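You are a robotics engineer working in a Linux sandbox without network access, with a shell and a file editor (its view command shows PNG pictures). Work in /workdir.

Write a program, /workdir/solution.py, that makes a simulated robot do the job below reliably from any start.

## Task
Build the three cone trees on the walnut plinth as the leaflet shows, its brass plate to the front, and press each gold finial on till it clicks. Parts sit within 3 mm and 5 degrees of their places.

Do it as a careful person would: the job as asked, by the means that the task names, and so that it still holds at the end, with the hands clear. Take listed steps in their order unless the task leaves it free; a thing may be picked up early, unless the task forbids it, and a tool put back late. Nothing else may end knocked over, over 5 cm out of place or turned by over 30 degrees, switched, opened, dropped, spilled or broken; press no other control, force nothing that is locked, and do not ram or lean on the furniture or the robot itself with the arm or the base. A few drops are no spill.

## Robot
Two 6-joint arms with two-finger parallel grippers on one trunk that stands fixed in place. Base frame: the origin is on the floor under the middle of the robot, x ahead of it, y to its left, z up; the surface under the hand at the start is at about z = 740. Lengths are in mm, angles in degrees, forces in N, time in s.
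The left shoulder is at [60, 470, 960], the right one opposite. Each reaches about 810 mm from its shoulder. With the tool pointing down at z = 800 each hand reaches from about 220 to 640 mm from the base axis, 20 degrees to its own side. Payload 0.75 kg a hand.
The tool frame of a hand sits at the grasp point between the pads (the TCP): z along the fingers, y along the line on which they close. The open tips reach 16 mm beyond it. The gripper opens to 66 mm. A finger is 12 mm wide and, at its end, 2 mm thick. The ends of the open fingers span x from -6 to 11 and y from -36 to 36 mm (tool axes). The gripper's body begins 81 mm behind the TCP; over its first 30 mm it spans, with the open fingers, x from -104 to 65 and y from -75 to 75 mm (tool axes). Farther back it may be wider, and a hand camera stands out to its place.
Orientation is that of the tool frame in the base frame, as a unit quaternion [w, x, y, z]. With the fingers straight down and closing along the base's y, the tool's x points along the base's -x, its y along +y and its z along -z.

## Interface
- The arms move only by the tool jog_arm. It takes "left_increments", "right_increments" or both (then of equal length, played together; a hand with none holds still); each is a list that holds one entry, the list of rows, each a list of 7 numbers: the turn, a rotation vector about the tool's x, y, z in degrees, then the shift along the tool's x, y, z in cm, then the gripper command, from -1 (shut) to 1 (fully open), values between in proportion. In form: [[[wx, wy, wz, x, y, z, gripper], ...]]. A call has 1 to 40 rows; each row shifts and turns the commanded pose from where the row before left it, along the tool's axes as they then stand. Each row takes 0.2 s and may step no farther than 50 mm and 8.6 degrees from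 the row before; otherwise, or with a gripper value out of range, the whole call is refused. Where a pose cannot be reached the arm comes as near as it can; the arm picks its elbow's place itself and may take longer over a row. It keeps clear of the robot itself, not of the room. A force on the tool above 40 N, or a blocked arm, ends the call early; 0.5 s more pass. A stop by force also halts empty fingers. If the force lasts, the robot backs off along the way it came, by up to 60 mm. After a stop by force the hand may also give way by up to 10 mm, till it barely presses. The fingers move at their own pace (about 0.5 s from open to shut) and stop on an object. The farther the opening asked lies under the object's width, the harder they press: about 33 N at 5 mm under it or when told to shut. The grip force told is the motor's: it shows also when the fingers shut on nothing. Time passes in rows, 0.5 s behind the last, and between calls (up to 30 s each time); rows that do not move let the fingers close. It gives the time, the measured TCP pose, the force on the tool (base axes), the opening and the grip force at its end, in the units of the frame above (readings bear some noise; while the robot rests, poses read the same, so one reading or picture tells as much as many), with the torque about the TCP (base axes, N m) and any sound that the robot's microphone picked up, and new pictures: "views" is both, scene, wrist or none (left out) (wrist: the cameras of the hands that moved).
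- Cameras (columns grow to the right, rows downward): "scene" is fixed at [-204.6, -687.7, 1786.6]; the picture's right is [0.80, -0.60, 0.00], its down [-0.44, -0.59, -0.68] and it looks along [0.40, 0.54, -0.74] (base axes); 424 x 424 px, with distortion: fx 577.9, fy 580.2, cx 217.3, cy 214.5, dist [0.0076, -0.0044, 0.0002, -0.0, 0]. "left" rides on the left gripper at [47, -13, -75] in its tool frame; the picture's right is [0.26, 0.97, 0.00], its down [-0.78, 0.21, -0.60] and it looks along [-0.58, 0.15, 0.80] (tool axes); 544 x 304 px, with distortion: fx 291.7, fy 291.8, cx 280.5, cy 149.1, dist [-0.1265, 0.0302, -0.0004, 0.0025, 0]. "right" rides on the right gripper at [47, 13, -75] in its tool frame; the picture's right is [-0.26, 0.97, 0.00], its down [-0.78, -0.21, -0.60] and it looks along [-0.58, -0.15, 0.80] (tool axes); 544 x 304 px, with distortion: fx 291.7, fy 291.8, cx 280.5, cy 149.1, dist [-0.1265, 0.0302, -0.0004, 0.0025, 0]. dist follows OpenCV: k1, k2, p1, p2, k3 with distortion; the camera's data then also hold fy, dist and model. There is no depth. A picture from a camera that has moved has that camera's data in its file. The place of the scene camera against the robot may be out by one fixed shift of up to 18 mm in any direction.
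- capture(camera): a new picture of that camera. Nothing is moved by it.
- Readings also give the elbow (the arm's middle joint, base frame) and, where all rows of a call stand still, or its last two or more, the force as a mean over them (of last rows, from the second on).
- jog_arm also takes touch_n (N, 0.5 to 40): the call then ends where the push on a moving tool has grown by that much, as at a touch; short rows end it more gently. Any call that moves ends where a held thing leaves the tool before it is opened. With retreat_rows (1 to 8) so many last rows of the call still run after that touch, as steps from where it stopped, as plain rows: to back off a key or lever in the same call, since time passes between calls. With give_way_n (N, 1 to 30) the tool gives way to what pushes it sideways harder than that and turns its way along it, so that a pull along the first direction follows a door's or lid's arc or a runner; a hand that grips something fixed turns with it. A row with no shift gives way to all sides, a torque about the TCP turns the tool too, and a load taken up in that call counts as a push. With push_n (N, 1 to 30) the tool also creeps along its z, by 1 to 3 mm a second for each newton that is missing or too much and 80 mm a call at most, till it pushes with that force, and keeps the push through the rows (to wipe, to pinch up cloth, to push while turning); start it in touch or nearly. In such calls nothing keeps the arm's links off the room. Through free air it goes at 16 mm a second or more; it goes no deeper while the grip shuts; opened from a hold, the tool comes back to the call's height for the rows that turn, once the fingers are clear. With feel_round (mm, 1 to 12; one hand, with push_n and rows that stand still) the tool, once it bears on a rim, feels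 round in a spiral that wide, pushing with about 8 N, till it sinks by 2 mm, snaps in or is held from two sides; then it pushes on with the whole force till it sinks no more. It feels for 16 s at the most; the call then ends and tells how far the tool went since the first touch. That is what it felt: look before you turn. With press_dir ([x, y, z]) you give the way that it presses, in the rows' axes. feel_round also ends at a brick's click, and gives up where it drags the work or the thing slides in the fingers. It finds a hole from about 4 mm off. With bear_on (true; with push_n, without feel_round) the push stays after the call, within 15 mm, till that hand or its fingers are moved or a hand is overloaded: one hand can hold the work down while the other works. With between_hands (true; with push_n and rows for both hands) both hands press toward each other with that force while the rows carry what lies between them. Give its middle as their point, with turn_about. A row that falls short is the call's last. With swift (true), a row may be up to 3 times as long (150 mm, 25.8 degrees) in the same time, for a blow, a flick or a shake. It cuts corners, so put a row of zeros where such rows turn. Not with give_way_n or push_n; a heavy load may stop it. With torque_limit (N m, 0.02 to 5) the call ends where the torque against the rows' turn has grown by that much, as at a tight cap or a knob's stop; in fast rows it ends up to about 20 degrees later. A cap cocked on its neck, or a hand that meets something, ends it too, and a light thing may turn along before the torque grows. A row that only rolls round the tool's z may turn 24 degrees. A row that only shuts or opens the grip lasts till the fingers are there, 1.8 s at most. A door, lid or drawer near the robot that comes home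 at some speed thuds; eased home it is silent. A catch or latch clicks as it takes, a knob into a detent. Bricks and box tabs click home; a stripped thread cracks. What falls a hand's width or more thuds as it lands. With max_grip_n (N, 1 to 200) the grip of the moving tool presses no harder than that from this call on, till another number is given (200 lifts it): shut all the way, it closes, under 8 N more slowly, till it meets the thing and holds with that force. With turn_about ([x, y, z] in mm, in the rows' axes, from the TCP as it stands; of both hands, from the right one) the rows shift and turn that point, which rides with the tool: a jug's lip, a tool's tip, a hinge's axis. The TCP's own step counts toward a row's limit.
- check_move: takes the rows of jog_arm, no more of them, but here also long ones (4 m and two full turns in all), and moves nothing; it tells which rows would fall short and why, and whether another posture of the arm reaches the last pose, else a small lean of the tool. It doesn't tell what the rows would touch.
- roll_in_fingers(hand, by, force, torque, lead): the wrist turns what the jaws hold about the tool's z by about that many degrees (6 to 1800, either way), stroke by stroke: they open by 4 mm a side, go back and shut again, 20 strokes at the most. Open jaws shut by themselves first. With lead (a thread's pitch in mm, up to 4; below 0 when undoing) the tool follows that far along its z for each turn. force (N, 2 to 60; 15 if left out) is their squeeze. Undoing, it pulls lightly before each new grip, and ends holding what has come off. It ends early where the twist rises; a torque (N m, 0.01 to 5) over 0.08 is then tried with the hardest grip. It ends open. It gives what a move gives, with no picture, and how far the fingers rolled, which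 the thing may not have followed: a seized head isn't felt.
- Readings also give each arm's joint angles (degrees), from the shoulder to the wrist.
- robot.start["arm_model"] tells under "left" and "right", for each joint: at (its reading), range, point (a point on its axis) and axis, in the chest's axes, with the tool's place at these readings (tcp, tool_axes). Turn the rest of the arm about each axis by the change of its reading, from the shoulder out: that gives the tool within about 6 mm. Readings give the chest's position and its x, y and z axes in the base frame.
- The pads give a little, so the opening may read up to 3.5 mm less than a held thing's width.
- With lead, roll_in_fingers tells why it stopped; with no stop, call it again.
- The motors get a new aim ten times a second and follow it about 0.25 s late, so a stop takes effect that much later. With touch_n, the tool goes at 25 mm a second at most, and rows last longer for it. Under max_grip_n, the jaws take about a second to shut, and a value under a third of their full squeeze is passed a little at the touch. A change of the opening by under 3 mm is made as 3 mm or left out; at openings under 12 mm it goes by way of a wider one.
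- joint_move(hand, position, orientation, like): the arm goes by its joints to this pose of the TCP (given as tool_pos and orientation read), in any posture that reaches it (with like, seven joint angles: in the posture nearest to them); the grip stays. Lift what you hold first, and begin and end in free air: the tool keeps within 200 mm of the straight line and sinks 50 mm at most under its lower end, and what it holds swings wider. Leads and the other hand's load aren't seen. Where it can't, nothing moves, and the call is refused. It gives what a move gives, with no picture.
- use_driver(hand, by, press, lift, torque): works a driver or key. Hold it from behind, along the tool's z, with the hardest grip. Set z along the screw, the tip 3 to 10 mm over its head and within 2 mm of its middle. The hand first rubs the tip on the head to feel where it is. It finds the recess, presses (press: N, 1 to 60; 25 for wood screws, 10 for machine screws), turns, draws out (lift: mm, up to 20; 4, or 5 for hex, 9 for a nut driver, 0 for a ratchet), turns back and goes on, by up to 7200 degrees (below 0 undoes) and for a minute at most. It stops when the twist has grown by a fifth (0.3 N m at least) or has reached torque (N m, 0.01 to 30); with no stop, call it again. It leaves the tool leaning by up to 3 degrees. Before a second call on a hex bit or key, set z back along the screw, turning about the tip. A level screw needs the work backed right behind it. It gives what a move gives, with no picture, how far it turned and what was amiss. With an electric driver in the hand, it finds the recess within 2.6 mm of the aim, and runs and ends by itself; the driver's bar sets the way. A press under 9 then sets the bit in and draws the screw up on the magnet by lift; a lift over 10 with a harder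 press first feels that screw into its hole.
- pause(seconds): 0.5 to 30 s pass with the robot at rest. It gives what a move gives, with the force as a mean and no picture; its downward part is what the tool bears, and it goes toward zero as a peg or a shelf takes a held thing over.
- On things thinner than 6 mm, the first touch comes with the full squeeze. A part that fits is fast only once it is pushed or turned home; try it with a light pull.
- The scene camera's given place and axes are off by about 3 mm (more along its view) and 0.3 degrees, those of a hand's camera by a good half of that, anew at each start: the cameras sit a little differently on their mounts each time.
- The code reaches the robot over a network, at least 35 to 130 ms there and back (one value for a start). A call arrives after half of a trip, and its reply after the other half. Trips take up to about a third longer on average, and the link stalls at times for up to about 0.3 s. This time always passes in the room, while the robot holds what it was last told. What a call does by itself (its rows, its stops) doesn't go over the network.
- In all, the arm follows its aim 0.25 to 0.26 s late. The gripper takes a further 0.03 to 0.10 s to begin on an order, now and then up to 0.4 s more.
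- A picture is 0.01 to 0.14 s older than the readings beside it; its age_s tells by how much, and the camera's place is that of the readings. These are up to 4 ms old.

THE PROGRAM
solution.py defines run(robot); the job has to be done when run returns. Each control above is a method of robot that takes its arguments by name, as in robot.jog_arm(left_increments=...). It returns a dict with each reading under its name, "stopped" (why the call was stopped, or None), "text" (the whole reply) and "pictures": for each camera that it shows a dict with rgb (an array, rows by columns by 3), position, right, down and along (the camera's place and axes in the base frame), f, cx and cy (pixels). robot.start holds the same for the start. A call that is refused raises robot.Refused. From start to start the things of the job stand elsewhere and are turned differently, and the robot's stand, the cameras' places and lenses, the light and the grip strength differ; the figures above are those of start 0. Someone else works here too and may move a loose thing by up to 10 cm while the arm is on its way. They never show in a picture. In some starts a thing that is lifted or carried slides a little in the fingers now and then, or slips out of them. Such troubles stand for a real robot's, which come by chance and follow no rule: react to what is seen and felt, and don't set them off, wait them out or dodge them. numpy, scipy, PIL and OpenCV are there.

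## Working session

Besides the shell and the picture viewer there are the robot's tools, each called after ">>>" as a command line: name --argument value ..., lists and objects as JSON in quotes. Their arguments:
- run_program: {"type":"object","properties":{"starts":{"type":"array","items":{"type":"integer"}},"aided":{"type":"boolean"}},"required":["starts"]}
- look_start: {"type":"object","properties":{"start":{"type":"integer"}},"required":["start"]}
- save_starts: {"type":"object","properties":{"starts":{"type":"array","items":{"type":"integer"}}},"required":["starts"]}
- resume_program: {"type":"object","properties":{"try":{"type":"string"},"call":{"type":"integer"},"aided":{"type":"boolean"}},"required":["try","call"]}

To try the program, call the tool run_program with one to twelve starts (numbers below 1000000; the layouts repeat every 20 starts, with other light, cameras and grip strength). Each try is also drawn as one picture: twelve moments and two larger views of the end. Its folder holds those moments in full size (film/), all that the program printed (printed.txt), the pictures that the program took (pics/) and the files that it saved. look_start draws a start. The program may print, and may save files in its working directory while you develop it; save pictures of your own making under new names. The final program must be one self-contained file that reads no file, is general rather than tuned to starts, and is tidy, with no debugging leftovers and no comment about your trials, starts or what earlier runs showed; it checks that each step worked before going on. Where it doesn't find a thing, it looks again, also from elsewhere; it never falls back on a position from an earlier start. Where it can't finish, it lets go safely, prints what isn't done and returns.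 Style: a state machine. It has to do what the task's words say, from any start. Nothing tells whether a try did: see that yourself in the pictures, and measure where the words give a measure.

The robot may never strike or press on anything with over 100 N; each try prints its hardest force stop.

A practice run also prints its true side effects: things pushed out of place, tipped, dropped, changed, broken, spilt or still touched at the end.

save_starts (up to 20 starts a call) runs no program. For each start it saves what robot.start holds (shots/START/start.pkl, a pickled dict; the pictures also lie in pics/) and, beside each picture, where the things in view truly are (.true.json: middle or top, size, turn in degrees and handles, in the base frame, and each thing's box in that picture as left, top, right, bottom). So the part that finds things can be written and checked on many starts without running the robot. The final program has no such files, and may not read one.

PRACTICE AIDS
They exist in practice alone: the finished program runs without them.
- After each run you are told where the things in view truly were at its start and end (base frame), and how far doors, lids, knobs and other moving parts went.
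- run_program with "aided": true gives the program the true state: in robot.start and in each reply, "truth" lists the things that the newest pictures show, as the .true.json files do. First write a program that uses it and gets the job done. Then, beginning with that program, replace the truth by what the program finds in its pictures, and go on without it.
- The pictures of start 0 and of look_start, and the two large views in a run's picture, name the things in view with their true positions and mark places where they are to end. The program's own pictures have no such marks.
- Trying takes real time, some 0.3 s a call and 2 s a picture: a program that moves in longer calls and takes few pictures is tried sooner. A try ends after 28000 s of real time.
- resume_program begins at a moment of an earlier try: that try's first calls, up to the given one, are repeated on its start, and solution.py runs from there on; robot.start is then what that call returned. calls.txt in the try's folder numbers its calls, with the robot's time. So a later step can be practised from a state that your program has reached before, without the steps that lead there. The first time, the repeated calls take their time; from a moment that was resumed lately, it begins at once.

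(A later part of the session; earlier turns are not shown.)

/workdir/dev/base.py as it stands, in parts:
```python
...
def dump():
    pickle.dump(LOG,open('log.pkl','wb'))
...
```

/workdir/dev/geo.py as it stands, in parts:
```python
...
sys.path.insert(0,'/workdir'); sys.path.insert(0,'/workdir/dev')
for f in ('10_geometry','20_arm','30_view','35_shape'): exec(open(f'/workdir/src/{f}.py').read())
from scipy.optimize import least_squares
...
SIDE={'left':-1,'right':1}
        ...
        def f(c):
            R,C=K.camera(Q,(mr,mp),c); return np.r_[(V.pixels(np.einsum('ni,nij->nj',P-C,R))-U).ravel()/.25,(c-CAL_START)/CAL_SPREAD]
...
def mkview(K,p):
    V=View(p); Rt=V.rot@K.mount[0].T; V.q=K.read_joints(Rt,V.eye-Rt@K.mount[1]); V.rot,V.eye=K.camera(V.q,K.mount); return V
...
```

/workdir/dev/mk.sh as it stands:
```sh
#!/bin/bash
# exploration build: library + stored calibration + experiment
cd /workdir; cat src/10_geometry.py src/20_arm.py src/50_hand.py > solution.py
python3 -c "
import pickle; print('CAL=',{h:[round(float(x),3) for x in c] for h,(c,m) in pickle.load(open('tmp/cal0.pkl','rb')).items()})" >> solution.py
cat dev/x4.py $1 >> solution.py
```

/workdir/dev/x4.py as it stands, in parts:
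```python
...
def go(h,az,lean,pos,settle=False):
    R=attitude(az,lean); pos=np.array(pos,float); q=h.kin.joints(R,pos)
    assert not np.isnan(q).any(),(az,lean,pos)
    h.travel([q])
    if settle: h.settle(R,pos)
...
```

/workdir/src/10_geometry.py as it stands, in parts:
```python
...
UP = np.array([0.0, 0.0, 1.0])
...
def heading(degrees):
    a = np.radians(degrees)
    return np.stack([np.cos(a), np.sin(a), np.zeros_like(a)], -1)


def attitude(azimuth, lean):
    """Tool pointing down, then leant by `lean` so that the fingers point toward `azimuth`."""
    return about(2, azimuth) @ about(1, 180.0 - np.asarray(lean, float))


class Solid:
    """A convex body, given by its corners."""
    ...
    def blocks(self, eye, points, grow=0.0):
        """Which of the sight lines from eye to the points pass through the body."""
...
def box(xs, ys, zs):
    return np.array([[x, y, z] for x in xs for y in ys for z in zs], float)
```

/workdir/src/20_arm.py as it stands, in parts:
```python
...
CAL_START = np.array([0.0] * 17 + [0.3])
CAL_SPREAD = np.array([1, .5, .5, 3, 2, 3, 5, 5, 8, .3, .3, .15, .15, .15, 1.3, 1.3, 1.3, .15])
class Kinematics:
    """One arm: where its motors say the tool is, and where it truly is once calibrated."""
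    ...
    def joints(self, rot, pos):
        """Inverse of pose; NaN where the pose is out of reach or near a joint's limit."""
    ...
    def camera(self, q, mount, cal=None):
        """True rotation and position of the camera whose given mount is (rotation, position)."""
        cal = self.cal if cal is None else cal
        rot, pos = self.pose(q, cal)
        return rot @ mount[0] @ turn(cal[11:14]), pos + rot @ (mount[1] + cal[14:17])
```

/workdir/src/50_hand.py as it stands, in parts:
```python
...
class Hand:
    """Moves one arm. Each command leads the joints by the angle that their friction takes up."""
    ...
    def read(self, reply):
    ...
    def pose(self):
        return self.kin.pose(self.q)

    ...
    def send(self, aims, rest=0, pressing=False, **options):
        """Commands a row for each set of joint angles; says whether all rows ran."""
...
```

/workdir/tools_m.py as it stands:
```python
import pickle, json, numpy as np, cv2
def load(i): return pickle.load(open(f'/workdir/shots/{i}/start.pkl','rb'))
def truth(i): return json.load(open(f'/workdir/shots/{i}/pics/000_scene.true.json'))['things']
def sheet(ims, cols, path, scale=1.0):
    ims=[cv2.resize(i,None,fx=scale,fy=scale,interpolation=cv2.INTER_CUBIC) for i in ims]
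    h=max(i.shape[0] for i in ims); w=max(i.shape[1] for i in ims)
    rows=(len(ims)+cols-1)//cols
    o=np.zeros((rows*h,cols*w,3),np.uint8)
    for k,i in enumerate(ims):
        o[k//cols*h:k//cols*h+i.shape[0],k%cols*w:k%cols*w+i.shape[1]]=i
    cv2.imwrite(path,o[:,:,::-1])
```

View /workdir/tmp/a.png

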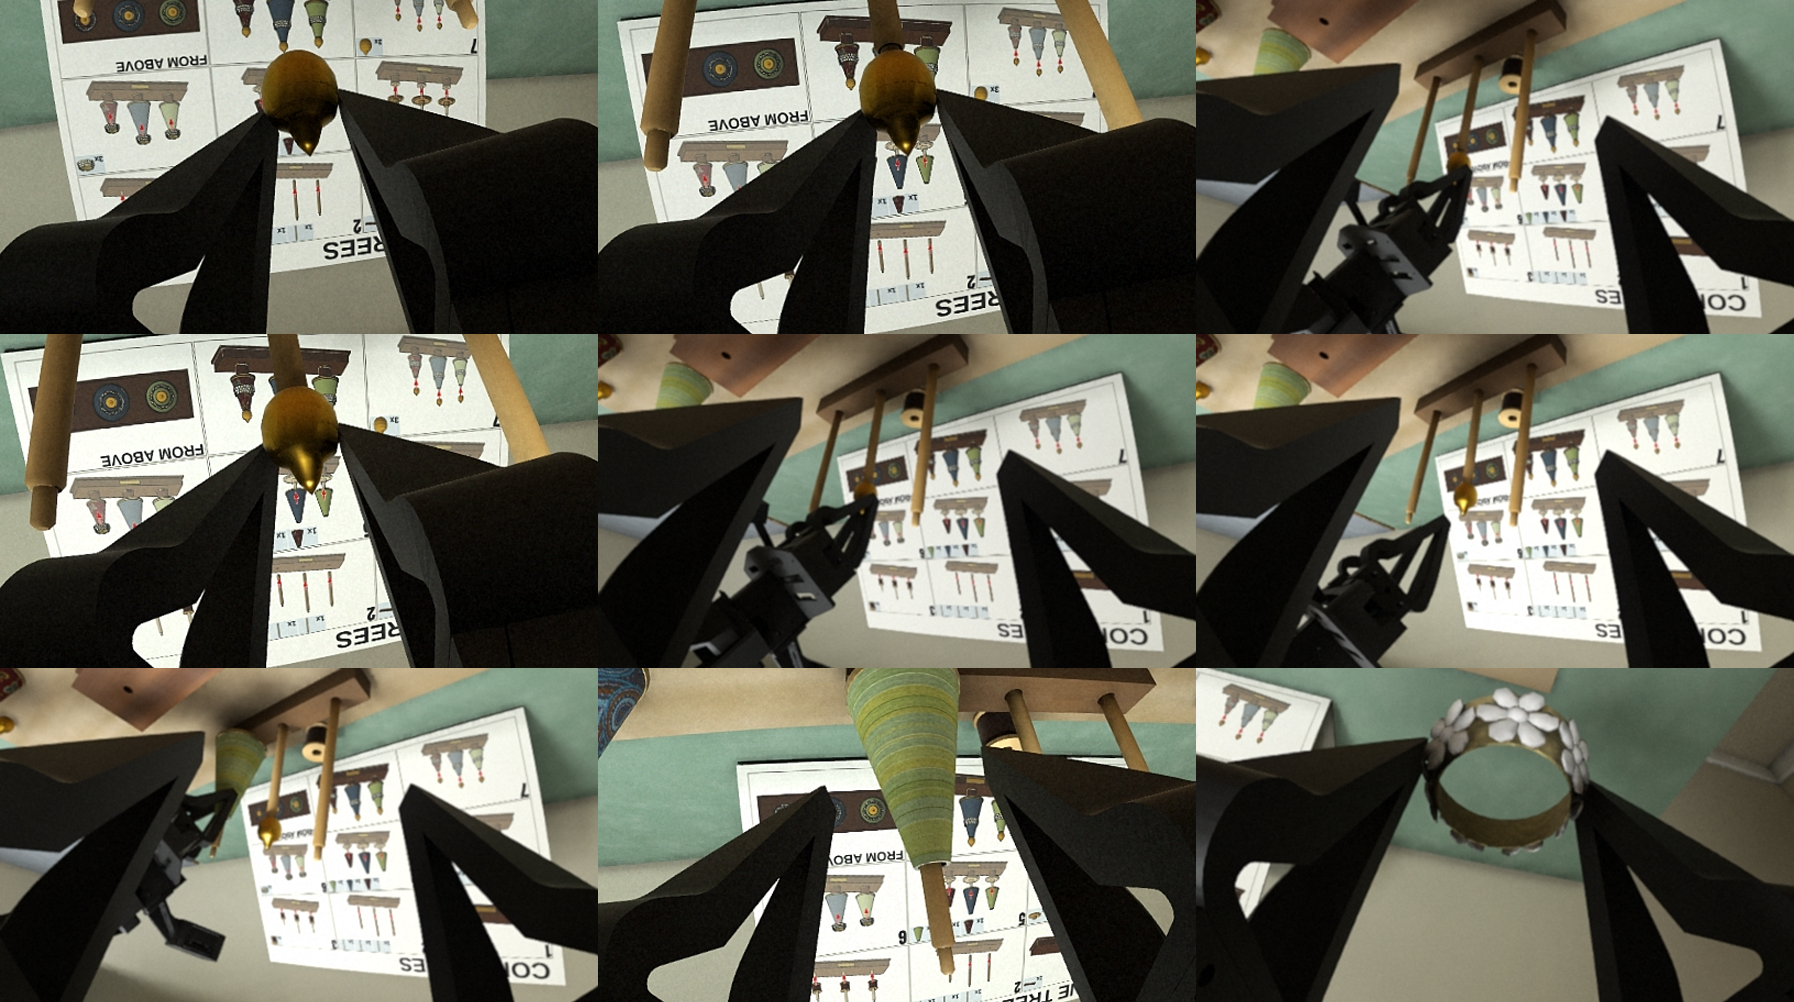

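```bash
cd /workdir
cat dev/an1.py; sed -n 1,60p dev/e3.py | head -30; cat runs/016_start0/pics/017_right.json; python3 -c "
from tools_m import *
s=load(0); print(s.keys()); print({k:(v if k!='rgb' else 0) for k,v in s['pictures']['left'].items()})"
```

```text
import sys; sys.path.insert(0,'/workdir/dev'); sys.path.insert(0,'/workdir')
from base import *
from scipy.optimize import least_squares
def cam(p):
    R=np.array([p['right'],p['down'],p['along']]).T; u,s,vt=np.linalg.svd(R); return u@vt,np.array(p['position'],float)
def proj(p,R,C,P):
    c=(np.atleast_2d(P)-C)@R; x=c[:,0]/c[:,2]; y=c[:,1]/c[:,2]; r=x*x+y*y; k=p['dist']; d=1+k[0]*r+k[1]*r*r+k[4]*r**3
    return np.c_[p['f']*(x*d+2*k[2]*x*y+k[3]*(r+2*x*x))+p['cx'],p['fy']*(y*d+k[2]*(r+2*y*y)+2*k[3]*x*y)+p['cy']]
A=np.linspace(0,2*np.pi,32,endpoint=False); CIR=np.c_[np.cos(A),np.sin(A),0*A]
def hole(p,g,R,C,P,rad,w):
    uv=proj(p,R,C,P+rad*CIR); c0=proj(p,R,C,P)[0]
    if (uv.min(0)<6).any() or (uv.max(0)>[538,298]).any(): return None
    d=uv-c0
    def samp(q): return cv2.remap(g,q[...,0].astype('f4'),q[...,1].astype('f4'),cv2.INTER_LINEAR)
    o=np.mgrid[-w:w+.1:.5,-w:w+.1:.5].reshape(2,-1).T
    sc=np.percentile(samp(c0+o[:,None]+1.3*d)-samp(c0+o[:,None]+.6*d),20,axis=1)
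    if sc.max()<12: return None
    c=c0+o[sc.argmax()]
    t=np.linspace(.4,1.6,25); pr=samp(c+t[None,:,None]*d[:,None]); dr=np.maximum(np.diff(pr,axis=1),0)**3
    tt=(dr*(t[1:]+t[:-1])/2).sum(1)/(dr.sum(1)+1e-9)
    sol=np.linalg.lstsq(np.c_[np.ones(32),CIR[:,:2]],tt,rcond=None)[0]
    res=np.std(tt-np.c_[np.ones(32),CIR[:,:2]]@sol)
    if res>.1: return None
    return c+sol[1]*d[0]+sol[2]*d[8],sol[0]*rad
def feats(T):
    o=[]
    for t in T:
        if t['tilt']==0 and any(k in t['name'] for k in ('spool','disc','cone')):
            o.append((t['name'],np.array([*t['centre'][:2],t['foot_top_z'][1]]),t.get('box')))
    return o
if __name__=='__main__':
  for st in (0,6,13):
    L=pickle.load(open(f'/workdir/runs/004_start{st}/log.pkl','rb'))
    out=[]
    for tag,c,r in L:
        if tag!='v': continue
        h=c[0]; p=r['pictures'][h]; R,C=cam(p)
        T=[t for t in r['truth'] if 'box' in t and min(t['box'][:2])>0 and t['box'][2]<543 and t['box'][3]<303 and t['tilt']==0]
        def pts(t):
            x,y,_=t['centre']; z0,z1=t['foot_top_z']; a=t['size'][0]/2; n=t['name']
            prof=[(a,z0),(9,z1)] if 'cone' in n else [(a,z0),(a,z0+3),(11,z1)] if 'disc' in n else [(a,z0),(a,z1)] if 'spool' in n else [(a,z0+5),(a-6,z1)] if 'collar' in n else [(5,z0),(3,z1)] if 'rod' in n else [(6,z0),(11,z0+11),(0,z1)]
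            return np.vstack([[x,y,z]+r_*CIR for r_,z in prof])
        if len(T)<3: continue
        Rt,pt=qR(r[h+'_orientation']),np.array(r[h+'_tool_pos'])
        def f(v):
            D=rv(v[:3]); o=[]
            for t in T:
                uv=proj(p,D@R,pt+v[3:]+D@(C-pt),pts(t)); b=np.r_[uv.min(0),uv.max(0)]-t['box']; o+=[(b[0]+b[2])/2,(b[1]+b[3])/2]
            return np.r_[o,v[3:]/15]
        s=least_squares(f,np.zeros(6),loss='soft_l1')
        out.append((h,s.x))
        if st==0 : print(h[0],np.round(r[h+'_joint angles']).astype(int),len(T),'world',s.x,'tool',Rt.T@s.x[:3],round(np.std(s.fun),1))
    for h in ('left','right'): a=np.array([o for k,o in out if k==h]); print(st,h,a.mean(0),a.std(0))
def look(h,target,dist,az,el,roll=0):
    # camera at distance from target; az: direction camera looks; el: degrees below the horizon
    d=np.array([np.cos(np.radians(az))*np.cos(np.radians(el)),np.sin(np.radians(az))*np.cos(np.radians(el)),-np.sin(np.radians(el))])
    s=SIDE[h]; a=np.array([-.58,-.15*s,.8]); a/=np.linalg.norm(a); r=np.array([-.26*s,.97,0]); r-=a*(r@a); r/=np.linalg.norm(r)
    Rc=np.c_[r,np.cross(a,r),a]
    rw=np.array([-np.sin(np.radians(az)),np.cos(np.radians(az)),0]); Rw=np.c_[rw,np.cross(d,rw),d]@rv([0,0,roll])
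    R=Rw@Rc.T; return R,np.array(target)-dist*d-R@[47,13*s,-75]
def goq(x,h,R,p,views='none',tag='v',hold=1,g=None):
    q0=ik(h,*x.cmd[h]); q1=ik(h,R,p)
    if q1 is None: print('unreach',tag,p); return False
    return playq(x,h,q0,q1,views,tag,hold,g)
def playq(x,h,q0,q1,views='none',tag='v',hold=1,g=None,n=None):
    if g is not None: x.g[h]=g
    n=n or int(max(2,np.abs(q1-q0).max()/3.5+1)); rows=[]; Rc,pc=x.cmd[h]
    for t in np.arange(1,n+1)/n:
        R,p=fk(h,q0+t*(q1-q0)); rows.append([*map(float,vr(Rc.T@R)),*map(float,Rc.T@(p-pc)/10),x.g[h]]); Rc,pc=R,p
    rows+=[[0,0,0,0,0,0,x.g[h]]]*hold
    for k in range(0,len(rows),40): x.last=x.r.jog_arm(**{h+'_increments':[rows[k:k+40]]},views=views if k+40>=len(rows) else 'none')
    x.cmd[h]=(Rc,pc); LOG.append((tag,(h,Rc,pc),dict(x.last)))
    if x.last['stopped'] or 'reach' in x.last['text']: print(tag,x.last['text'][-400:])
    return True
def run(robot):
    x=X(robot)
    try:
        for h in ('left','right'): goq(x,h,ori(),np.array([300,-SIDE[h]*400,1080]),tag='away')
        # friction probes in joint space
        h='right'; goq(x,h,ori(50,30),np.array([360,-120,1000.]),tag='f0'); qb=ik(h,*x.cmd[h]); q=qb.copy()
        for d in [.15]*10+[-.15]*16+[.15]*16+[-.5]*6+[.5]*6:
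            q1=q+d*np.array([1,1,1,1.5,1.5,1.5]); playq(x,h,q,q1,tag='f',hold=0,n=1); q=q1
        goq(x,h,ori(50,0),np.array([340,-130,1060.]),tag='away')
{"position": [407.4, -18.0, 1017.1], "right": [-0.0593, 0.987, 0.1493], "down": [0.3557, -0.1189, 0.927], "along": [0.9327, 0.1081, -0.3441], "f": 291.7, "cx": 280.5, "cy": 149.1, "fy": 291.8, "dist": [-0.1265, 0.0302, -0.0004, 0.0025, 0], "model": "radial", "age_s": 0.035}dict_keys(['stopped', 'text', 't', 'left_tool_pos', 'left_orientation', 'left_force', 'left_torque', 'left_opening', 'left_grasp_force', 'left_joint angles', 'left_elbow', 'right_tool_pos', 'right_orientation', 'right_force', 'right_torque', 'right_opening', 'right_grasp_force', 'right_joint angles', 'right_elbow', 'chest position', 'chest axes', 'pictures', 'arm_model'])
{'position': array([ 319.6,  190.6, 1116.9]), 'right': array([-0.2541,  0.9671,  0.0114]), 'down': array([0.7811, 0.1984, 0.5921]), 'along': array([ 0.5704,  0.1594, -0.8058]), 'f': 291.7, 'cx': 280.5, 'cy': 149.1, 'fy': 291.8, 'dist': array([-0.1265,  0.0302, -0.0004,  0.0025,  0.    ]), 'model': 'radial', 'age_s': 0.044, 'rgb': 0}
```

```bash
cd /workdir && cat > src/25_gripper.py <<'E'


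@functools.lru_cache(maxsize=None)
def gripper_solids(opening, side):
    """The gripper as convex bodies in the tool's axes: the fingers first, then the body."""
    half = opening / 2
    bodies = []
    for s in (1, -1):
        sections = [((-1, 8), 0, 2, 16.5), ((-8, 12), 0, 9, 0), ((-24, 25), 3.5, 29, -35), ((-29, 29), 5, 29, -50)]
        bodies.append(np.vstack([box(xs, (s * (half + a), s * (half + b)), (z,)) for xs, a, b, z in sections]))
    bodies.append(box((-22, 21), (-half - 29, half + 29), (-73, -52)))
    bodies.append(box((-25, 23), (-75, 75), (-100, -73)))
    bodies.append(box((-40, 12), (-16, 16), (-135, -85)))
    bodies.append([[x, y, z] for x, z in ((-104, -96), (-64, -113), (-74, -135), (-112, -118), (-40, -135))
                   for y in (-22, 22)])
    bodies.append(box((23, 64), (13 * side - 11, 13 * side + 11), (-93, -71)))
    bodies.append(np.vstack([40 * heading(np.arange(0, 360, 45.0)) + z * UP for z in (-135, -230)]))
    return [Solid(corners) for corners in bodies]
E
sed -i '1s/^/import functools\n\n/' src/10_geometry.py
sed -i "s/for f in ('10_geometry','20_arm','30_view','35_shape')/for f in ('10_geometry','20_arm','25_gripper','30_view','35_shape')/" dev/geo.py
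cat > tmp/t.py <<'E'
exec(open('dev/geo.py').read())
import json
C=pickle.load(open('tmp/cal0.pkl','rb')); K={}
for h in SIDE: K[h]=Kinematics(SIDE[h]); K[h].cal,K[h].mount=C[h]
def ld(f):
    p=json.load(open(f+'.json')); p['rgb']=cv2.imread(f+'.png')[:,:,::-1]; return mkview(K[f.split('_')[-1]],p)
def over(V,scr):
    g=np.stack(np.meshgrid(np.arange(544),np.arange(304)),-1).reshape(-1,2); P=V.eye+V.rays(g)*1500
    im=np.clip((V.rgb/255.)**.5*255,0,255).astype('u1').copy()
    for rot,pos,sol in scr:
        for s in sol:
            m=s.blocks((V.eye-pos)@rot,(P-pos)@rot).reshape(304,544).astype('u1')
            cv2.drawContours(im,cv2.findContours(m,cv2.RETR_LIST,cv2.CHAIN_APPROX_NONE)[0],-1,(0,255,255),1)
    return im
d='runs/016_start0/pics/'; a=ld(d+'025_right'); b=ld(d+'026_left'); c=ld(d+'091_left'); e=ld(d+'092_right')
sa=(*K['right'].pose(a.q),gripper_solids(22,1)); se=(*K['right'].pose(e.q),gripper_solids(31,1))
own=lambda V,h,w:(*K[h].pose(V.q),gripper_solids(w,SIDE[h])[:3])
sheet([over(a,[own(a,'right',22)]),over(b,[own(b,'left',66),sa]),over(e,[own(e,'right',31)]),over(c,[own(c,'left',66),se])],2,'tmp/a.png',1.5)
E
python3 tmp/t.py
```

```text
(no output)
```

View /workdir/tmp/a.png

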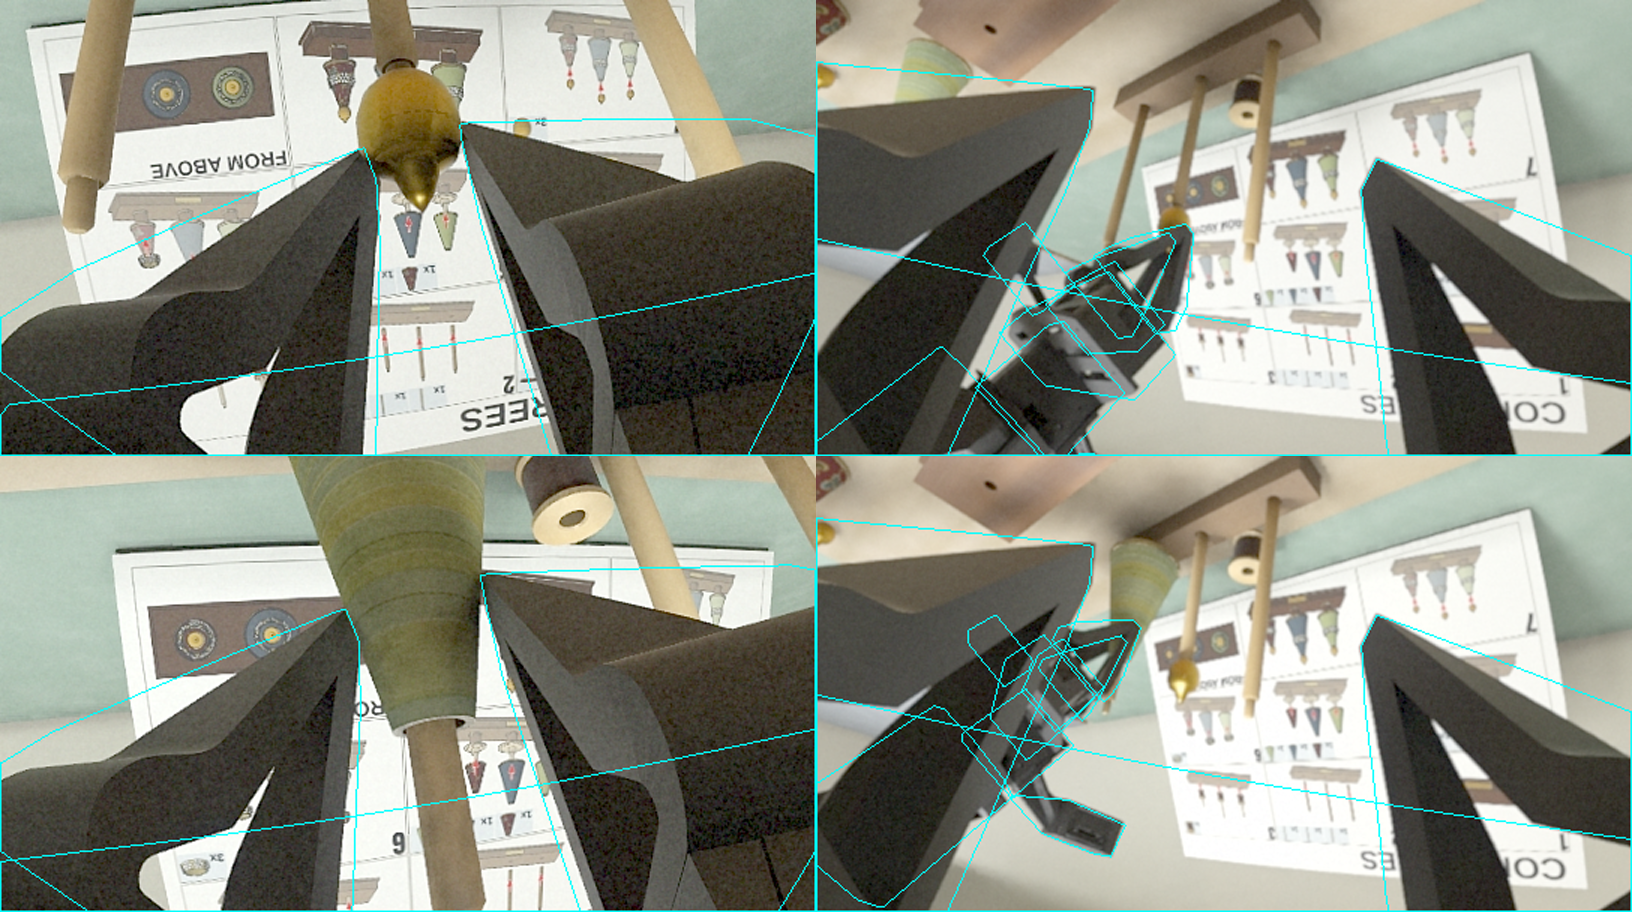

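```bash
cd /workdir && cat > dev/survey_opt.py <<'E'
exec(open('dev/geo.py').read())
from tools_m import load,truth
rng=np.random.default_rng(0)
C=pickle.load(open('tmp/cal0.pkl','rb')); K={h:Kinematics(SIDE[h]) for h in SIDE}; M={h:C[h][1] for h in SIDE}
V=View(load(0)['pictures']['left'])
def lay(i):
    T={}
    import json
    for cam in ('scene','left','right'):
        for t in json.load(open(f'shots/{i}/pics/000_{cam}.true.json'))['things']: T[tuple(t['centre'])]=t
    T=list(T.values()); r=[t for t in T if 'rod' in t['name']][0]; y0=r['centre'][1]+{'medium rod':70,'short rod':0,'long rod':-70}[r['name']]
    P=[[r['centre'][0]-135,y0+d,774] for d in (-105,0,105)]+[[*t['centre'][:2],t['foot_top_z'][1]] for t in T if any(k in t['name'] for k in ('spool','disc','cone'))]
    return np.array(P,float),r['centre'][0],y0
L=[lay(i) for i in range(20)]; print([(l[1],l[2],len(l[0])) for l in L])
pick=[]; 
for key in (lambda l:l[1]*2+l[2],lambda l:l[1]*2-l[2],lambda l:-l[1]*2+l[2],lambda l:-l[1]*2-l[2]): pick.append(max([l for l in L if len(l[0])>=11],key=key))
G=np.array([[x,y,756] for x in np.arange(230,641,58) for y in np.arange(-500,541,65)],float)
def seen(h,q,P):
    V.rot,V.eye=K[h].camera(q,M[h]); V.screens=[(*K[h].pose(q),gripper_solids(66,SIDE[h])[:2])]
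    d=V.eye-P; n=np.linalg.norm(d,axis=1); return V.sees(P,18)&(n<600)&(d[:,2]/n>.6),n
def info(h,q,P):
    ok,n=seen(h,q,P); N=36+2*len(P); J=np.zeros((len(P),2,N)); u0=V.project(P); o=0 if h=='right' else 18
    for a in range(2): J[np.arange(len(P)),:,36+2*np.arange(len(P))+a]=(V.project(P+.1*np.eye(3)[a])-u0)/.1
    for k in range(18):
        V.rot,V.eye=K[h].camera(q,M[h],CAL_START+.01*np.eye(18)[k]); J[:,:,o+k]=(V.project(P)-u0)/.01
    J=J[ok].reshape(-1,N)/.35; return J.T@J
def work(P):
    W=[]
    for h,s in SIDE.items():
        for k in range(len(P)):
            for az,lean,dz in ((5,35,0),(40,35,150),(90,30,0),(-20,20,0)):
                q=K[h].joints(attitude(az*s,lean),P[k]+[0,0,dz])
                if np.isnan(q).any(): continue
                J=np.zeros((3,36+2*len(P))); o=0 if s>0 else 18; p0=K[h].pose(q)[1]
                for j in range(18): J[:,o+j]=(K[h].pose(q,CAL_START+.01*np.eye(18)[j])[1]-p0)/.01
                J[0,36+2*k]=J[1,37+2*k]=-1; W.append(J)
    W=np.array(W); return np.einsum('nij,nik->jk',W,W)/len(W)
Ws=[work(l[0]) for l in pick]
cand=[]
while len(cand)<900:
    c=(int(rng.integers(-8,13)*10),int(rng.integers(-4,3)*10),int(rng.integers(22,53)*10),int(rng.integers(-50,6)*10),int(rng.choice([1020,1040,1070,1100])))
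    qs={h:K[h].joints(attitude(c[0]*s,c[1]),np.array([c[2],c[3]*s,c[4]],float)) for h,s in SIDE.items()}
    q=qs['right']
    if np.isnan(q).any() or q[2]<32 or q[4]>112 or q[4]<25 or abs(q[5])>140 or abs(q[3])>70: continue
    cov=sum(seen(h,qs[h],G)[0]*np.minimum(1,(400/seen(h,qs[h],G)[1])**2) for h in SIDE)
    pl=[seen('right',q,l[0][:3]*[1,m,1])[0].all() for l in L for m in (1,-1)]
    if cov.sum()<12: continue
    cand.append((c,q,cov,[sum(info(h,qs[h],l[0]) for h in SIDE) for l in pick],np.array(pl)))
def cost(S):
    e=0
    for k,l in enumerate(pick):
        I=np.diag(np.r_[CAL_SPREAD**-2.,CAL_SPREAD**-2.,np.full(2*len(l[0]),1e-4)])+sum(cand[i][3][k] for i in S)
        e+=np.sqrt(np.trace(np.linalg.solve(I,Ws[k])))/4
    cov=sum(cand[i][2] for i in S); pl=sum(cand[i][4]*1 for i in S)
    return e+3*np.mean(np.maximum(3.5-cov,0)**2)/3+.3*np.mean(np.maximum(4-pl,0)**2),e,cov.min(),pl.min()
S=[]
for n in range(11): S.append(min(range(len(cand)),key=lambda i:cost(S+[i])[0]))
for rep in range(2):
    for n in range(len(S)): S[n]=min(range(len(cand)),key=lambda i:cost(S[:n]+S[n+1:]+[i])[0])
    print(cost(S))
import itertools
cur=np.array([60,14,67,0,98,60.]); rest=list(S)
while rest:
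    i=min(rest,key=lambda i:np.abs(cand[i][1]-cur).max()); rest.remove(i); cur=cand[i][1]; print(cand[i][0],cur.round(0),cand[i][4].mean())
print(np.round(sum(cand[i][2] for i in S).reshape(8,-1),0))
E
time python3 dev/survey_opt.py
```

```text
[(490.0, -10.0, 12), (540.0, -110.0, 12), (540.0, -60.0, 12), (590.0, -10.0, 12), (540.0, 40.0, 12), (490.0, 40.0, 12), (540.0, -10.0, 12), (490.0, 90.0, 12), (490.0, -10.0, 11), (540.0, 90.0, 12), (540.0, 40.0, 12), (490.0, 90.0, 12), (490.0, -10.0, 12), (490.0, 40.0, 12), (490.0, -10.0, 12), (540.0, 40.0, 12), (490.0, 40.0, 12), (490.0, -10.0, 12), (540.0, -110.0, 12), (540.0, -60.0, 12)]
(np.float64(1.2692083427318308), np.float64(1.0710469822987723), np.float64(1.9431345872561487), np.int64(3))
(np.float64(1.266315805428019), np.float64(1.105170531422734), np.float64(1.9431345872561487), np.int64(3))
(20, -10, 220, -130, 1040) [61.  8. 84.  7. 95. 41.] 0.275
(0, -20, 330, -310, 1070) [ 25.   3.  87.   9. 108.  27.] 0.0
(60, 0, 280, -140, 1070) [56.  7. 79.  0. 94. -4.] 0.95
(60, -10, 310, -210, 1070) [ 47.   7.  80.  -2. 103. -13.] 0.95
(90, -10, 300, -160, 1040) [ 55.  12.  79.  -6.  97. -35.] 0.9
(120, -40, 350, -140, 1040) [ 63.  29.  62. -35. 110. -63.] 0.175
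(120, 0, 460, -160, 1040) [ 38.  33.  46.   0. 101. -82.] 0.825
(90, 0, 470, -500, 1070) [ -4.  10.  75.   0.  95. -94.] 0.0
(110, -20, 300, -500, 1020) [  9. -26. 125. -20.  78. -97.] 0.0
(10, -10, 240, -470, 1040) [  2. -27. 121.  -1.  97.  -8.] 0.0
(-70, -10, 480, -160, 1020) [ 33.  34.  49.  10.  95. 104.] 0.0
[[ 3.  4.  3.  4.  4.  4.  5.  4.  6.  4.  4.  4.  4.  4.  4.  3.  3.]
 [ 3.  4.  3.  4.  4.  8.  5.  7.  7.  6.  6.  6.  4.  3.  4.  3.  3.]
 [ 3.  4.  4.  3.  7.  7.  9.  9. 11.  9. 10.  7.  3.  3.  4.  4.  3.]
 [ 3.  4.  5.  5.  8.  9.  9. 10. 10.  8.  8.  8.  5.  5.  5.  4.  2.]
 [ 3.  3.  4.  3.  7.  8.  8.  9.  9.  8.  8.  8.  5.  4.  3.  3.  2.]
 [ 3.  5.  4.  5.  6.  7.  6.  5.  6.  6.  8.  6.  5.  5.  4.  4.  3.]
 [ 3.  4.  4.  4.  5.  4.  3.  4.  5.  4.  4.  5.  3.  4.  4.  4.  2.]
 [ 3.  4.  4.  3.  3.  3.  2.  3.  4.  2.  3.  3.  3.  3.  4.  3.  2.]]
real	0m54.296s
user	0m50.488s
sys	0m0.387s
```

```bash
cd /workdir && cat > dev/e13.py <<'E'
SURVEY = [(10, -10, 240, -470, 1040), (0, -20, 330, -310, 1070), (-70, -10, 480, -160, 1020), (20, -10, 220, -130, 1040),
          (60, 0, 280, -140, 1070), (60, -10, 310, -210, 1070), (90, -10, 300, -160, 1040), (120, -40, 350, -140, 1040),
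          (120, 0, 460, -160, 1040), (90, 0, 470, -500, 1070), (110, -20, 300, -500, 1020)]
def run(robot):
    H={h:Hand(robot,h) for h in ('left','right')}; out=[]
    for h in H.values(): go(h,0,0,[280,-480*h.kin.side,1070])
    for h in H.values():
        s=h.kin.side
        for az,lean,x,y,z in SURVEY:
            go(h,az*s,lean,[x,y*s,z]); h.send([],rest=1); out.append((h.name,dict(robot.capture(camera=h.name))))
        go(h,0,0,[280,-480*s,1070])
    pickle.dump(out,open('out.pkl','wb'))
E
dev/mk.sh dev/e13.py
```

```text
(no output)
```

>>> run_program --starts '[21,23,27,28,29,38,33,35]' --aided true

```text
start 21: the program ran to its end; ended at 82 s after 70 calls; force stops 0; side effects: none; picture: runs/017_start21/film.png
truly, at the start (base frame, mm): medium rod middle [540.0, -180.0, 832.0], turned -90.0 degrees; wooden spool middle [300.0, 63.0, 763.0], turned 36.0 degrees; medium disc middle [290.0, 135.0, 756.0], turned -90.0 degrees; striped tree cone middle [396.0, -339.0, 796.0], turned 51.0 degrees; daisy collar middle [522.0, 321.0, 756.0], turned -114.0 degrees; long rod middle [540.0, -40.0, 842.0], turned -90.0 degrees; wooden spool middle [497.0, -162.0, 763.0], turned 142.0 degrees; large disc middle [547.0, 199.0, 756.0], turned 17.0 degrees; paisley tree cone middle [525.0, -365.0, 806.0], turned -20.0 degrees; daisy collar middle [351.0, 335.0, 756.0], turned 63.0 degrees; short rod middle [540.0, -110.0, 822.0], turned -90.0 degrees; wooden spool middle [314.0, -187.0, 763.0], turned 26.0 degrees; small disc middle [410.0, 175.0, 756.0], turned 44.0 degrees; brocade tree cone middle [290.0, -365.0, 786.0], turned 50.0 degrees; daisy collar middle [540.0, 107.0, 756.0], turned -8.0 degrees; gold finial middle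 [483.0, -479.0, 757.0], turned 51.0 degrees
truly, at the end (base frame, mm): medium rod middle [540.0, -180.0, 832.0], turned -90.0 degrees; wooden spool middle [300.0, 63.0, 763.0], turned 36.0 degrees; medium disc middle [290.0, 135.0, 756.0], turned -90.0 degrees; striped tree cone middle [396.0, -339.0, 796.0], turned 51.0 degrees; daisy collar middle [522.0, 321.0, 756.0], turned -114.0 degrees; wooden spool middle [497.0, -162.0, 763.0], turned 142.0 degrees; large disc middle [547.0, 199.0, 756.0], turned 17.0 degrees; paisley tree cone middle [525.0, -365.0, 806.0], turned -20.0 degrees; daisy collar middle [351.0, 335.0, 756.0], turned 63.0 degrees; wooden spool middle [314.0, -187.0, 763.0], turned 26.0 degrees; small disc middle [410.0, 175.0, 756.0], turned 44.0 degrees; brocade tree cone middle [290.0, -365.0, 786.0], turned 50.0 degrees; daisy collar middle [540.0, 107.0, 756.0], turned -8.0 degrees; gold finial middle [483.0, -479.0, 757.0], turned 51.0 degrees; gold finial middle [406.0, -464.0, 757.0], turned -63.0 degrees; gold finial middle [315.0, -480.0, 761.0], turned -90.0 degrees

start 23: the program ran to its end; ended at 83 s after 70 calls; force stops 0; side effects: none; picture: runs/017_start23/film.png
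truly, at the start (base frame, mm): medium rod middle [590.0, -80.0, 832.0], turned -90.0 degrees; wooden spool middle [598.0, 172.0, 763.0], turned 2.0 degrees; medium disc middle [340.0, 235.0, 756.0], turned -90.0 degrees; striped tree cone middle [455.0, -265.0, 796.0], turned -90.0 degrees; daisy collar middle [555.0, 360.0, 756.0], turned -90.0 degrees; long rod middle [590.0, 60.0, 842.0], turned -90.0 degrees; wooden spool middle [373.0, 168.0, 763.0], turned 89.0 degrees; large disc middle [606.0, 250.0, 756.0], turned 75.0 degrees; paisley tree cone middle [578.0, -285.0, 806.0], turned 120.0 degrees; daisy collar middle [466.0, 390.0, 756.0], turned -45.0 degrees; short rod middle [590.0, -10.0, 822.0], turned -90.0 degrees; wooden spool middle [504.0, 193.0, 763.0], turned 157.0 degrees; small disc middle [473.0, 267.0, 756.0], turned -73.0 degrees; brocade tree cone middle [364.0, -281.0, 786.0], turned -2.0 degrees; daisy collar middle [369.0, 333.0, 756.0], turned -2.0 degrees; gold finial middle [545.0, -380.0, 761.0], turned -90.0 degrees
truly, at the end (base frame, mm): medium rod middle [590.0, -80.0, 832.0], turned -90.0 degrees; wooden spool middle [598.0, 172.0, 763.0], turned 2.0 degrees; medium disc middle [340.0, 235.0, 756.0], turned -90.0 degrees; striped tree cone middle [455.0, -265.0, 796.0], turned -90.0 degrees; daisy collar middle [555.0, 360.0, 756.0], turned -90.0 degrees; long rod middle [590.0, 60.0, 842.0], turned -90.0 degrees; wooden spool middle [373.0, 168.0, 763.0], turned 89.0 degrees; large disc middle [606.0, 250.0, 756.0], turned 75.0 degrees; paisley tree cone middle [578.0, -285.0, 806.0], turned 120.0 degrees; daisy collar middle [466.0, 390.0, 756.0], turned -45.0 degrees; wooden spool middle [504.0, 193.0, 763.0],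 turned 157.0 degrees; small disc middle [473.0, 267.0, 756.0], turned -73.0 degrees; brocade tree cone middle [364.0, -281.0, 786.0], turned -2.0 degrees; daisy collar middle [369.0, 333.0, 756.0], turned -2.0 degrees; gold finial middle [545.0, -380.0, 761.0], turned -90.0 degrees; gold finial middle [475.0, -375.0, 757.0], turned 31.0 degrees

start 27: the program ran to its end; ended at 84 s after 70 calls; force stops 0; side effects: none; picture: runs/017_start27/film.png
truly, at the start (base frame, mm): wooden spool middle [557.0, 168.0, 760.0], turned -27.0 degrees; medium disc middle [270.0, 322.0, 756.0], turned 79.0 degrees; striped tree cone middle [355.0, -165.0, 796.0], turned -90.0 degrees; daisy collar middle [378.0, 545.0, 755.0], turned -165.0 degrees; long rod middle [490.0, 160.0, 842.0], turned -90.0 degrees; wooden spool middle [554.0, 96.0, 761.0], turned -54.0 degrees; large disc middle [502.0, 327.0, 756.0], turned -106.0 degrees; paisley tree cone middle [475.0, -165.0, 806.0], turned -20.0 degrees; daisy collar middle [494.0, 434.0, 756.0], turned 91.0 degrees; wooden spool middle [437.0, 59.0, 763.0], turned 1.0 degrees; small disc middle [377.0, 365.0, 756.0], turned -161.0 degrees; brocade tree cone middle [265.0, -161.0, 786.0], turned 126.0 degrees; daisy collar middle [255.0, 460.0, 756.0], turned -90.0 degrees; gold finial middle [432.0, -293.0, 757.0], turned 51.0 degrees; gold finial middle [355.0, -280.0, 761.0], turned -90.0 degrees; gold finial middle [265.0, -280.0, 761.0], turned -90.0 degrees
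truly, at the end (base frame, mm): medium rod middle [490.0, 20.0, 832.0], turned -90.0 degrees; wooden spool middle [557.0, 168.0, 760.0], turned -27.0 degrees; medium disc middle [270.0, 322.0, 756.0], turned 79.0 degrees; striped tree cone middle [355.0, -165.0, 796.0], turned -90.0 degrees; daisy collar middle [378.0, 545.0, 755.0], turned -165.0 degrees; long rod middle [490.0, 160.0, 842.0], turned -90.0 degrees; wooden spool middle [554.0, 96.0, 761.0], turned -54.0 degrees; large disc middle [502.0, 327.0, 756.0], turned -106.0 degrees; paisley tree cone middle [475.0, -165.0, 806.0], turned -20.0 degrees; daisy collar middle [494.0, 434.0, 756.0], turned 91.0 degrees; short rod middle [490.0, 90.0, 822.0], turned -90.0 degrees; wooden spool middle [437.0, 59.0, 763.0], turned 1.0 degrees; small disc middle [377.0, 365.0, 756.0], turned -161.0 degrees; brocade tree cone middle [265.0, -161.0, 786.0], turned 126.0 degrees; daisy collar middle [255.0, 460.0, 756.0], turned -90.0 degrees; gold finial middle [432.0, -293.0, 757.0], turned 51.0 degrees

start 28: the program ran to its end; ended at 84 s after 70 calls; force stops 0; side effects: none; picture: runs/017_start28/film.png
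truly, at the start (base frame, mm): medium rod middle [490.0, -80.0, 832.0], turned -90.0 degrees; wooden spool middle [448.0, 13.0, 763.0], turned 95.0 degrees; medium disc middle [240.0, 235.0, 756.0], turned -90.0 degrees; striped tree cone middle [359.0, -245.0, 796.0], turned 129.0 degrees; daisy collar middle [459.0, 401.0, 756.0], turned -84.0 degrees; long rod middle [490.0, 60.0, 842.0], turned -90.0 degrees; wooden spool middle [508.0, -146.0, 763.0], turned 153.0 degrees; large disc middle [519.0, 250.0, 756.0], turned -40.0 degrees; paisley tree cone middle [475.0, -265.0, 806.0], turned -20.0 degrees; daisy collar middle [311.0, 324.0, 756.0], turned -155.0 degrees; short rod middle [490.0, -10.0, 822.0], turned -90.0 degrees; wooden spool middle [230.0, -50.0, 763.0], turned -90.0 degrees; small disc middle [356.0, 209.0, 756.0], turned -107.0 degrees; brocade tree cone middle [259.0, -252.0, 786.0], turned -175.0 degrees; daisy collar middle [359.0, 446.0, 755.0], turned -39.0 degrees; gold finial middle [445.0, -380.0, 761.0], turned -90.0 degrees
truly, at the end (base frame, mm): wooden spool middle [448.0, 13.0, 763.0], turned 95.0 degrees; medium disc middle [240.0, 235.0, 756.0], turned -90.0 degrees; striped tree cone middle [359.0, -245.0, 796.0], turned 129.0 degrees; daisy collar middle [459.0, 401.0, 756.0], turned -84.0 degrees; long rod middle [490.0, 60.0, 842.0], turned -90.0 degrees; wooden spool middle [508.0, -146.0, 763.0], turned 153.0 degrees; large disc middle [519.0, 250.0, 756.0], turned -40.0 degrees; daisy collar middle [311.0, 324.0, 756.0], turned -155.0 degrees; wooden spool middle [230.0, -50.0, 763.0], turned -90.0 degrees; small disc middle [356.0, 209.0, 756.0], turned -107.0 degrees; brocade tree cone middle [259.0, -252.0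, 786.0], turned -175.0 degrees; daisy collar middle [359.0, 446.0, 755.0], turned -39.0 degrees; gold finial middle [445.0, -380.0, 761.0], turned -90.0 degrees; gold finial middle [355.0, -363.0, 757.0], turned 135.0 degrees; gold finial middle [265.0, -380.0, 761.0], turned -90.0 degrees

start 29: the program ran to its end; ended at 84 s after 70 calls; force stops 0; side effects: none; picture: runs/017_start29/film.png
truly, at the start (base frame, mm): medium rod middle [540.0, 20.0, 832.0], turned -90.0 degrees; wooden spool middle [317.0, 225.0, 763.0], turned 140.0 degrees; medium disc middle [290.0, 335.0, 756.0], turned -90.0 degrees; striped tree cone middle [385.0, -176.0, 796.0], turned -1.0 degrees; daisy collar middle [554.0, 523.0, 756.0], turned -172.0 degrees; long rod middle [540.0, 160.0, 842.0], turned -90.0 degrees; wooden spool middle [544.0, 247.0, 763.0], turned 28.0 degrees; large disc middle [512.0, 408.0, 756.0], turned 12.0 degrees; paisley tree cone middle [525.0, -165.0, 806.0], turned -20.0 degrees; daisy collar middle [374.0, 436.0, 756.0], turned -179.0 degrees; short rod middle [540.0, 90.0, 822.0], turned -90.0 degrees; wooden spool middle [301.0, -76.0, 763.0], turned 168.0 degrees; small disc middle [399.0, 349.0, 756.0], turned -157.0 degrees; brocade tree cone middle [290.0, -165.0, 786.0], turned 50.0 degrees; daisy collar middle [451.0, 527.0, 756.0], turned 172.0 degrees; gold finial middle [495.0, -280.0, 761.0], turned -90.0 degrees
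truly, at the end (base frame, mm): medium rod middle [540.0, 20.0, 832.0], turned -90.0 degrees; wooden spool middle [317.0, 225.0, 763.0], turned 140.0 degrees; medium disc middle [290.0, 335.0, 756.0], turned -90.0 degrees; striped tree cone middle [385.0, -176.0, 796.0], turned -1.0 degrees; daisy collar middle [554.0, 523.0, 756.0], turned -172.0 degrees; long rod middle [540.0, 160.0, 842.0], turned -90.0 degrees; wooden spool middle [544.0, 247.0, 763.0], turned 28.0 degrees; large disc middle [512.0, 408.0, 756.0], turned 12.0 degrees; paisley tree cone middle [525.0, -165.0, 806.0], turned -20.0 degrees; daisy collar middle [374.0, 436.0, 756.0], turned -179.0 degrees; short rod middle [540.0, 90.0, 822.0], turned -90.0 degrees; wooden spool middle [301.0, -76.0, 763.0], turned 168.0 degrees; small disc middle [399.0, 349.0, 756.0], turned -157.0 degrees; brocade tree cone middle [290.0, -165.0, 786.0], turned 50.0 degrees; daisy collar middle [451.0, 527.0, 756.0], turned 172.0 degrees; gold finial middle [495.0, -280.0, 761.0], turned -90.0 degrees

start 38: the program ran to its end; ended at 86 s after 70 calls; force stops 0; side effects: none; picture: runs/017_start38/film.png
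truly, at the start (base frame, mm): medium rod middle [540.0, -180.0, 832.0], turned -90.0 degrees; wooden spool middle [298.0, -12.0, 763.0], turned -123.0 degrees; medium disc middle [290.0, 135.0, 756.0], turned -90.0 degrees; striped tree cone middle [390.0, -354.0, 796.0], turned 175.0 degrees; daisy collar middle [512.0, 317.0, 756.0], turned 101.0 degrees; long rod middle [540.0, -40.0, 842.0], turned -90.0 degrees; wooden spool middle [306.0, -213.0, 763.0], turned -20.0 degrees; large disc middle [535.0, 174.0, 756.0], turned -83.0 degrees; paisley tree cone middle [538.0, -356.0, 806.0], turned -34.0 degrees; daisy collar middle [422.0, 292.0, 756.0], turned -70.0 degrees; short rod middle [540.0, -110.0, 822.0], turned -90.0 degrees; wooden spool middle [280.0, -150.0, 763.0], turned -90.0 degrees; small disc middle [379.0, 178.0, 756.0], turned 127.0 degrees; brocade tree cone middle [290.0, -365.0, 786.0], turned 50.0 degrees; daisy collar middle [328.0, 283.0, 756.0], turned 131.0 degrees; gold finial middle [495.0, -480.0, 761.0], turned -90.0 degrees
truly, at the end (base frame, mm): medium rod middle [540.0, -180.0, 832.0], turned -90.0 degrees; wooden spool middle [298.0, -12.0, 763.0], turned -123.0 degrees; medium disc middle [290.0, 135.0, 756.0], turned -90.0 degrees; striped tree cone middle [390.0, -354.0, 796.0], turned 175.0 degrees; daisy collar middle [512.0, 317.0, 756.0], turned 101.0 degrees; long rod middle [540.0, -40.0, 842.0], turned -90.0 degrees; wooden spool middle [306.0, -213.0, 763.0], turned -20.0 degrees; large disc middle [535.0, 174.0, 756.0], turned -83.0 degrees; paisley tree cone middle [538.0, -356.0, 806.0], turned -34.0 degrees; daisy collar middle [422.0, 292.0, 756.0], turned -70.0 degrees; short rod middle [540.0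, -110.0, 822.0], turned -90.0 degrees; wooden spool middle [280.0, -150.0, 763.0], turned -90.0 degrees; small disc middle [379.0, 178.0, 756.0], turned 127.0 degrees; brocade tree cone middle [290.0, -365.0, 786.0], turned 50.0 degrees; daisy collar middle [328.0, 283.0, 756.0], turned 131.0 degrees; gold finial middle [495.0, -480.0, 761.0], turned -90.0 degrees

start 33: the program ran to its end; ended at 82 s after 70 calls; force stops 0; side effects: none; picture: runs/017_start33/film.png
truly, at the start (base frame, mm): medium rod middle [490.0, -30.0, 832.0], turned -90.0 degrees; wooden spool middle [329.0, 248.0, 763.0], turned 86.0 degrees; medium disc middle [240.0, 285.0, 756.0], turned -90.0 degrees; striped tree cone middle [363.0, -228.0, 796.0], turned -40.0 degrees; daisy collar middle [518.0, 409.0, 756.0], turned 69.0 degrees; long rod middle [490.0, 110.0, 842.0], turned -90.0 degrees; wooden spool middle [439.0, 109.0, 763.0], turned -22.0 degrees; large disc middle [470.0, 285.0, 756.0], turned -90.0 degrees; paisley tree cone middle [475.0, -215.0, 806.0], turned -20.0 degrees; daisy collar middle [419.0, 442.0, 756.0], turned -15.0 degrees; short rod middle [490.0, 40.0, 822.0], turned -90.0 degrees; wooden spool middle [265.0, 74.0, 763.0], turned -100.0 degrees; small disc middle [334.0, 339.0, 756.0], turned -159.0 degrees; brocade tree cone middle [240.0, -215.0, 786.0], turned 50.0 degrees; daisy collar middle [316.0, 486.0, 756.0], turned 129.0 degrees; gold finial middle [432.0, -340.0, 757.0], turned 30.0 degrees
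truly, at the end (base frame, mm): wooden spool middle [329.0, 248.0, 763.0], turned 86.0 degrees; medium disc middle [240.0, 285.0, 756.0], turned -90.0 degrees; striped tree cone middle [363.0, -228.0, 796.0], turned -40.0 degrees; daisy collar middle [518.0, 409.0, 756.0], turned 69.0 degrees; wooden spool middle [439.0, 109.0, 763.0], turned -22.0 degrees; large disc middle [470.0, 285.0, 756.0], turned -90.0 degrees; paisley tree cone middle [475.0, -215.0, 806.0], turned -20.0 degrees; daisy collar middle [419.0, 442.0, 756.0], turned -15.0 degrees; wooden spool middle [265.0, 74.0, 763.0], turned -100.0 degrees; small disc middle [334.0, 339.0, 756.0], turned -159.0 degrees; brocade tree cone middle [240.0, -215.0, 786.0], turned 50.0 degrees; daisy collar middle [316.0, 486.0, 756.0], turned 129.0 degrees; gold finial middle [432.0, -340.0, 757.0], turned 30.0 degrees; gold finial middle [355.0, -330.0, 761.0], turned -90.0 degrees; gold finial middle [265.0, -330.0, 761.0], turned -90.0 degrees

start 35: the program ran to its end; ended at 86 s after 70 calls; force stops 0; side effects: none; picture: runs/017_start35/film.png
truly, at the start (base frame, mm): medium rod middle [540.0, -30.0, 832.0], turned -90.0 degrees; wooden spool middle [323.0, 129.0, 763.0], turned 0.0 degrees; medium disc middle [290.0, 285.0, 756.0], turned -90.0 degrees; striped tree cone middle [406.0, -226.0, 796.0], turned -99.0 degrees; daisy collar middle [540.0, 365.0, 756.0], turned -133.0 degrees; long rod middle [540.0, 110.0, 842.0], turned -90.0 degrees; wooden spool middle [280.0, 70.0, 763.0], turned -90.0 degrees; large disc middle [523.0, 258.0, 756.0], turned -117.0 degrees; paisley tree cone middle [537.0, -238.0, 806.0], turned 38.0 degrees; daisy collar middle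 [433.0, 477.0, 756.0], turned 19.0 degrees; short rod middle [540.0, 40.0, 822.0], turned -90.0 degrees; wooden spool middle [316.0, -69.0, 763.0], turned 38.0 degrees; small disc middle [414.0, 315.0, 756.0], turned -98.0 degrees; brocade tree cone middle [290.0, -215.0, 786.0], turned 50.0 degrees; daisy collar middle [337.0, 456.0, 756.0], turned -7.0 degrees; gold finial middle [495.0, -330.0, 761.0], turned -90.0 degrees
truly, at the end (base frame, mm): medium rod middle [540.0, -30.0, 832.0], turned -90.0 degrees; wooden spool middle [323.0, 129.0, 763.0], turned 0.0 degrees; medium disc middle [290.0, 285.0, 756.0], turned -90.0 degrees; striped tree cone middle [406.0, -226.0, 796.0], turned -99.0 degrees; daisy collar middle [540.0, 365.0, 756.0], turned -133.0 degrees; long rod middle [540.0, 110.0, 842.0], turned -90.0 degrees; wooden spool middle [280.0, 70.0, 763.0], turned -90.0 degrees; large disc middle [523.0, 258.0, 756.0], turned -117.0 degrees; paisley tree cone middle [537.0, -238.0, 806.0], turned 38.0 degrees; daisy collar middle [433.0, 477.0, 756.0], turned 19.0 degrees; short rod middle [540.0, 40.0, 822.0], turned -90.0 degrees; wooden spool middle [316.0, -69.0, 763.0], turned 38.0 degrees; small disc middle [414.0, 315.0, 756.0], turned -98.0 degrees; brocade tree cone middle [290.0, -215.0, 786.0], turned 50.0 degrees; daisy collar middle [337.0, 456.0, 756.0], turned -7.0 degrees; gold finial middle [495.0, -330.0, 761.0], turned -90.0 degrees
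```

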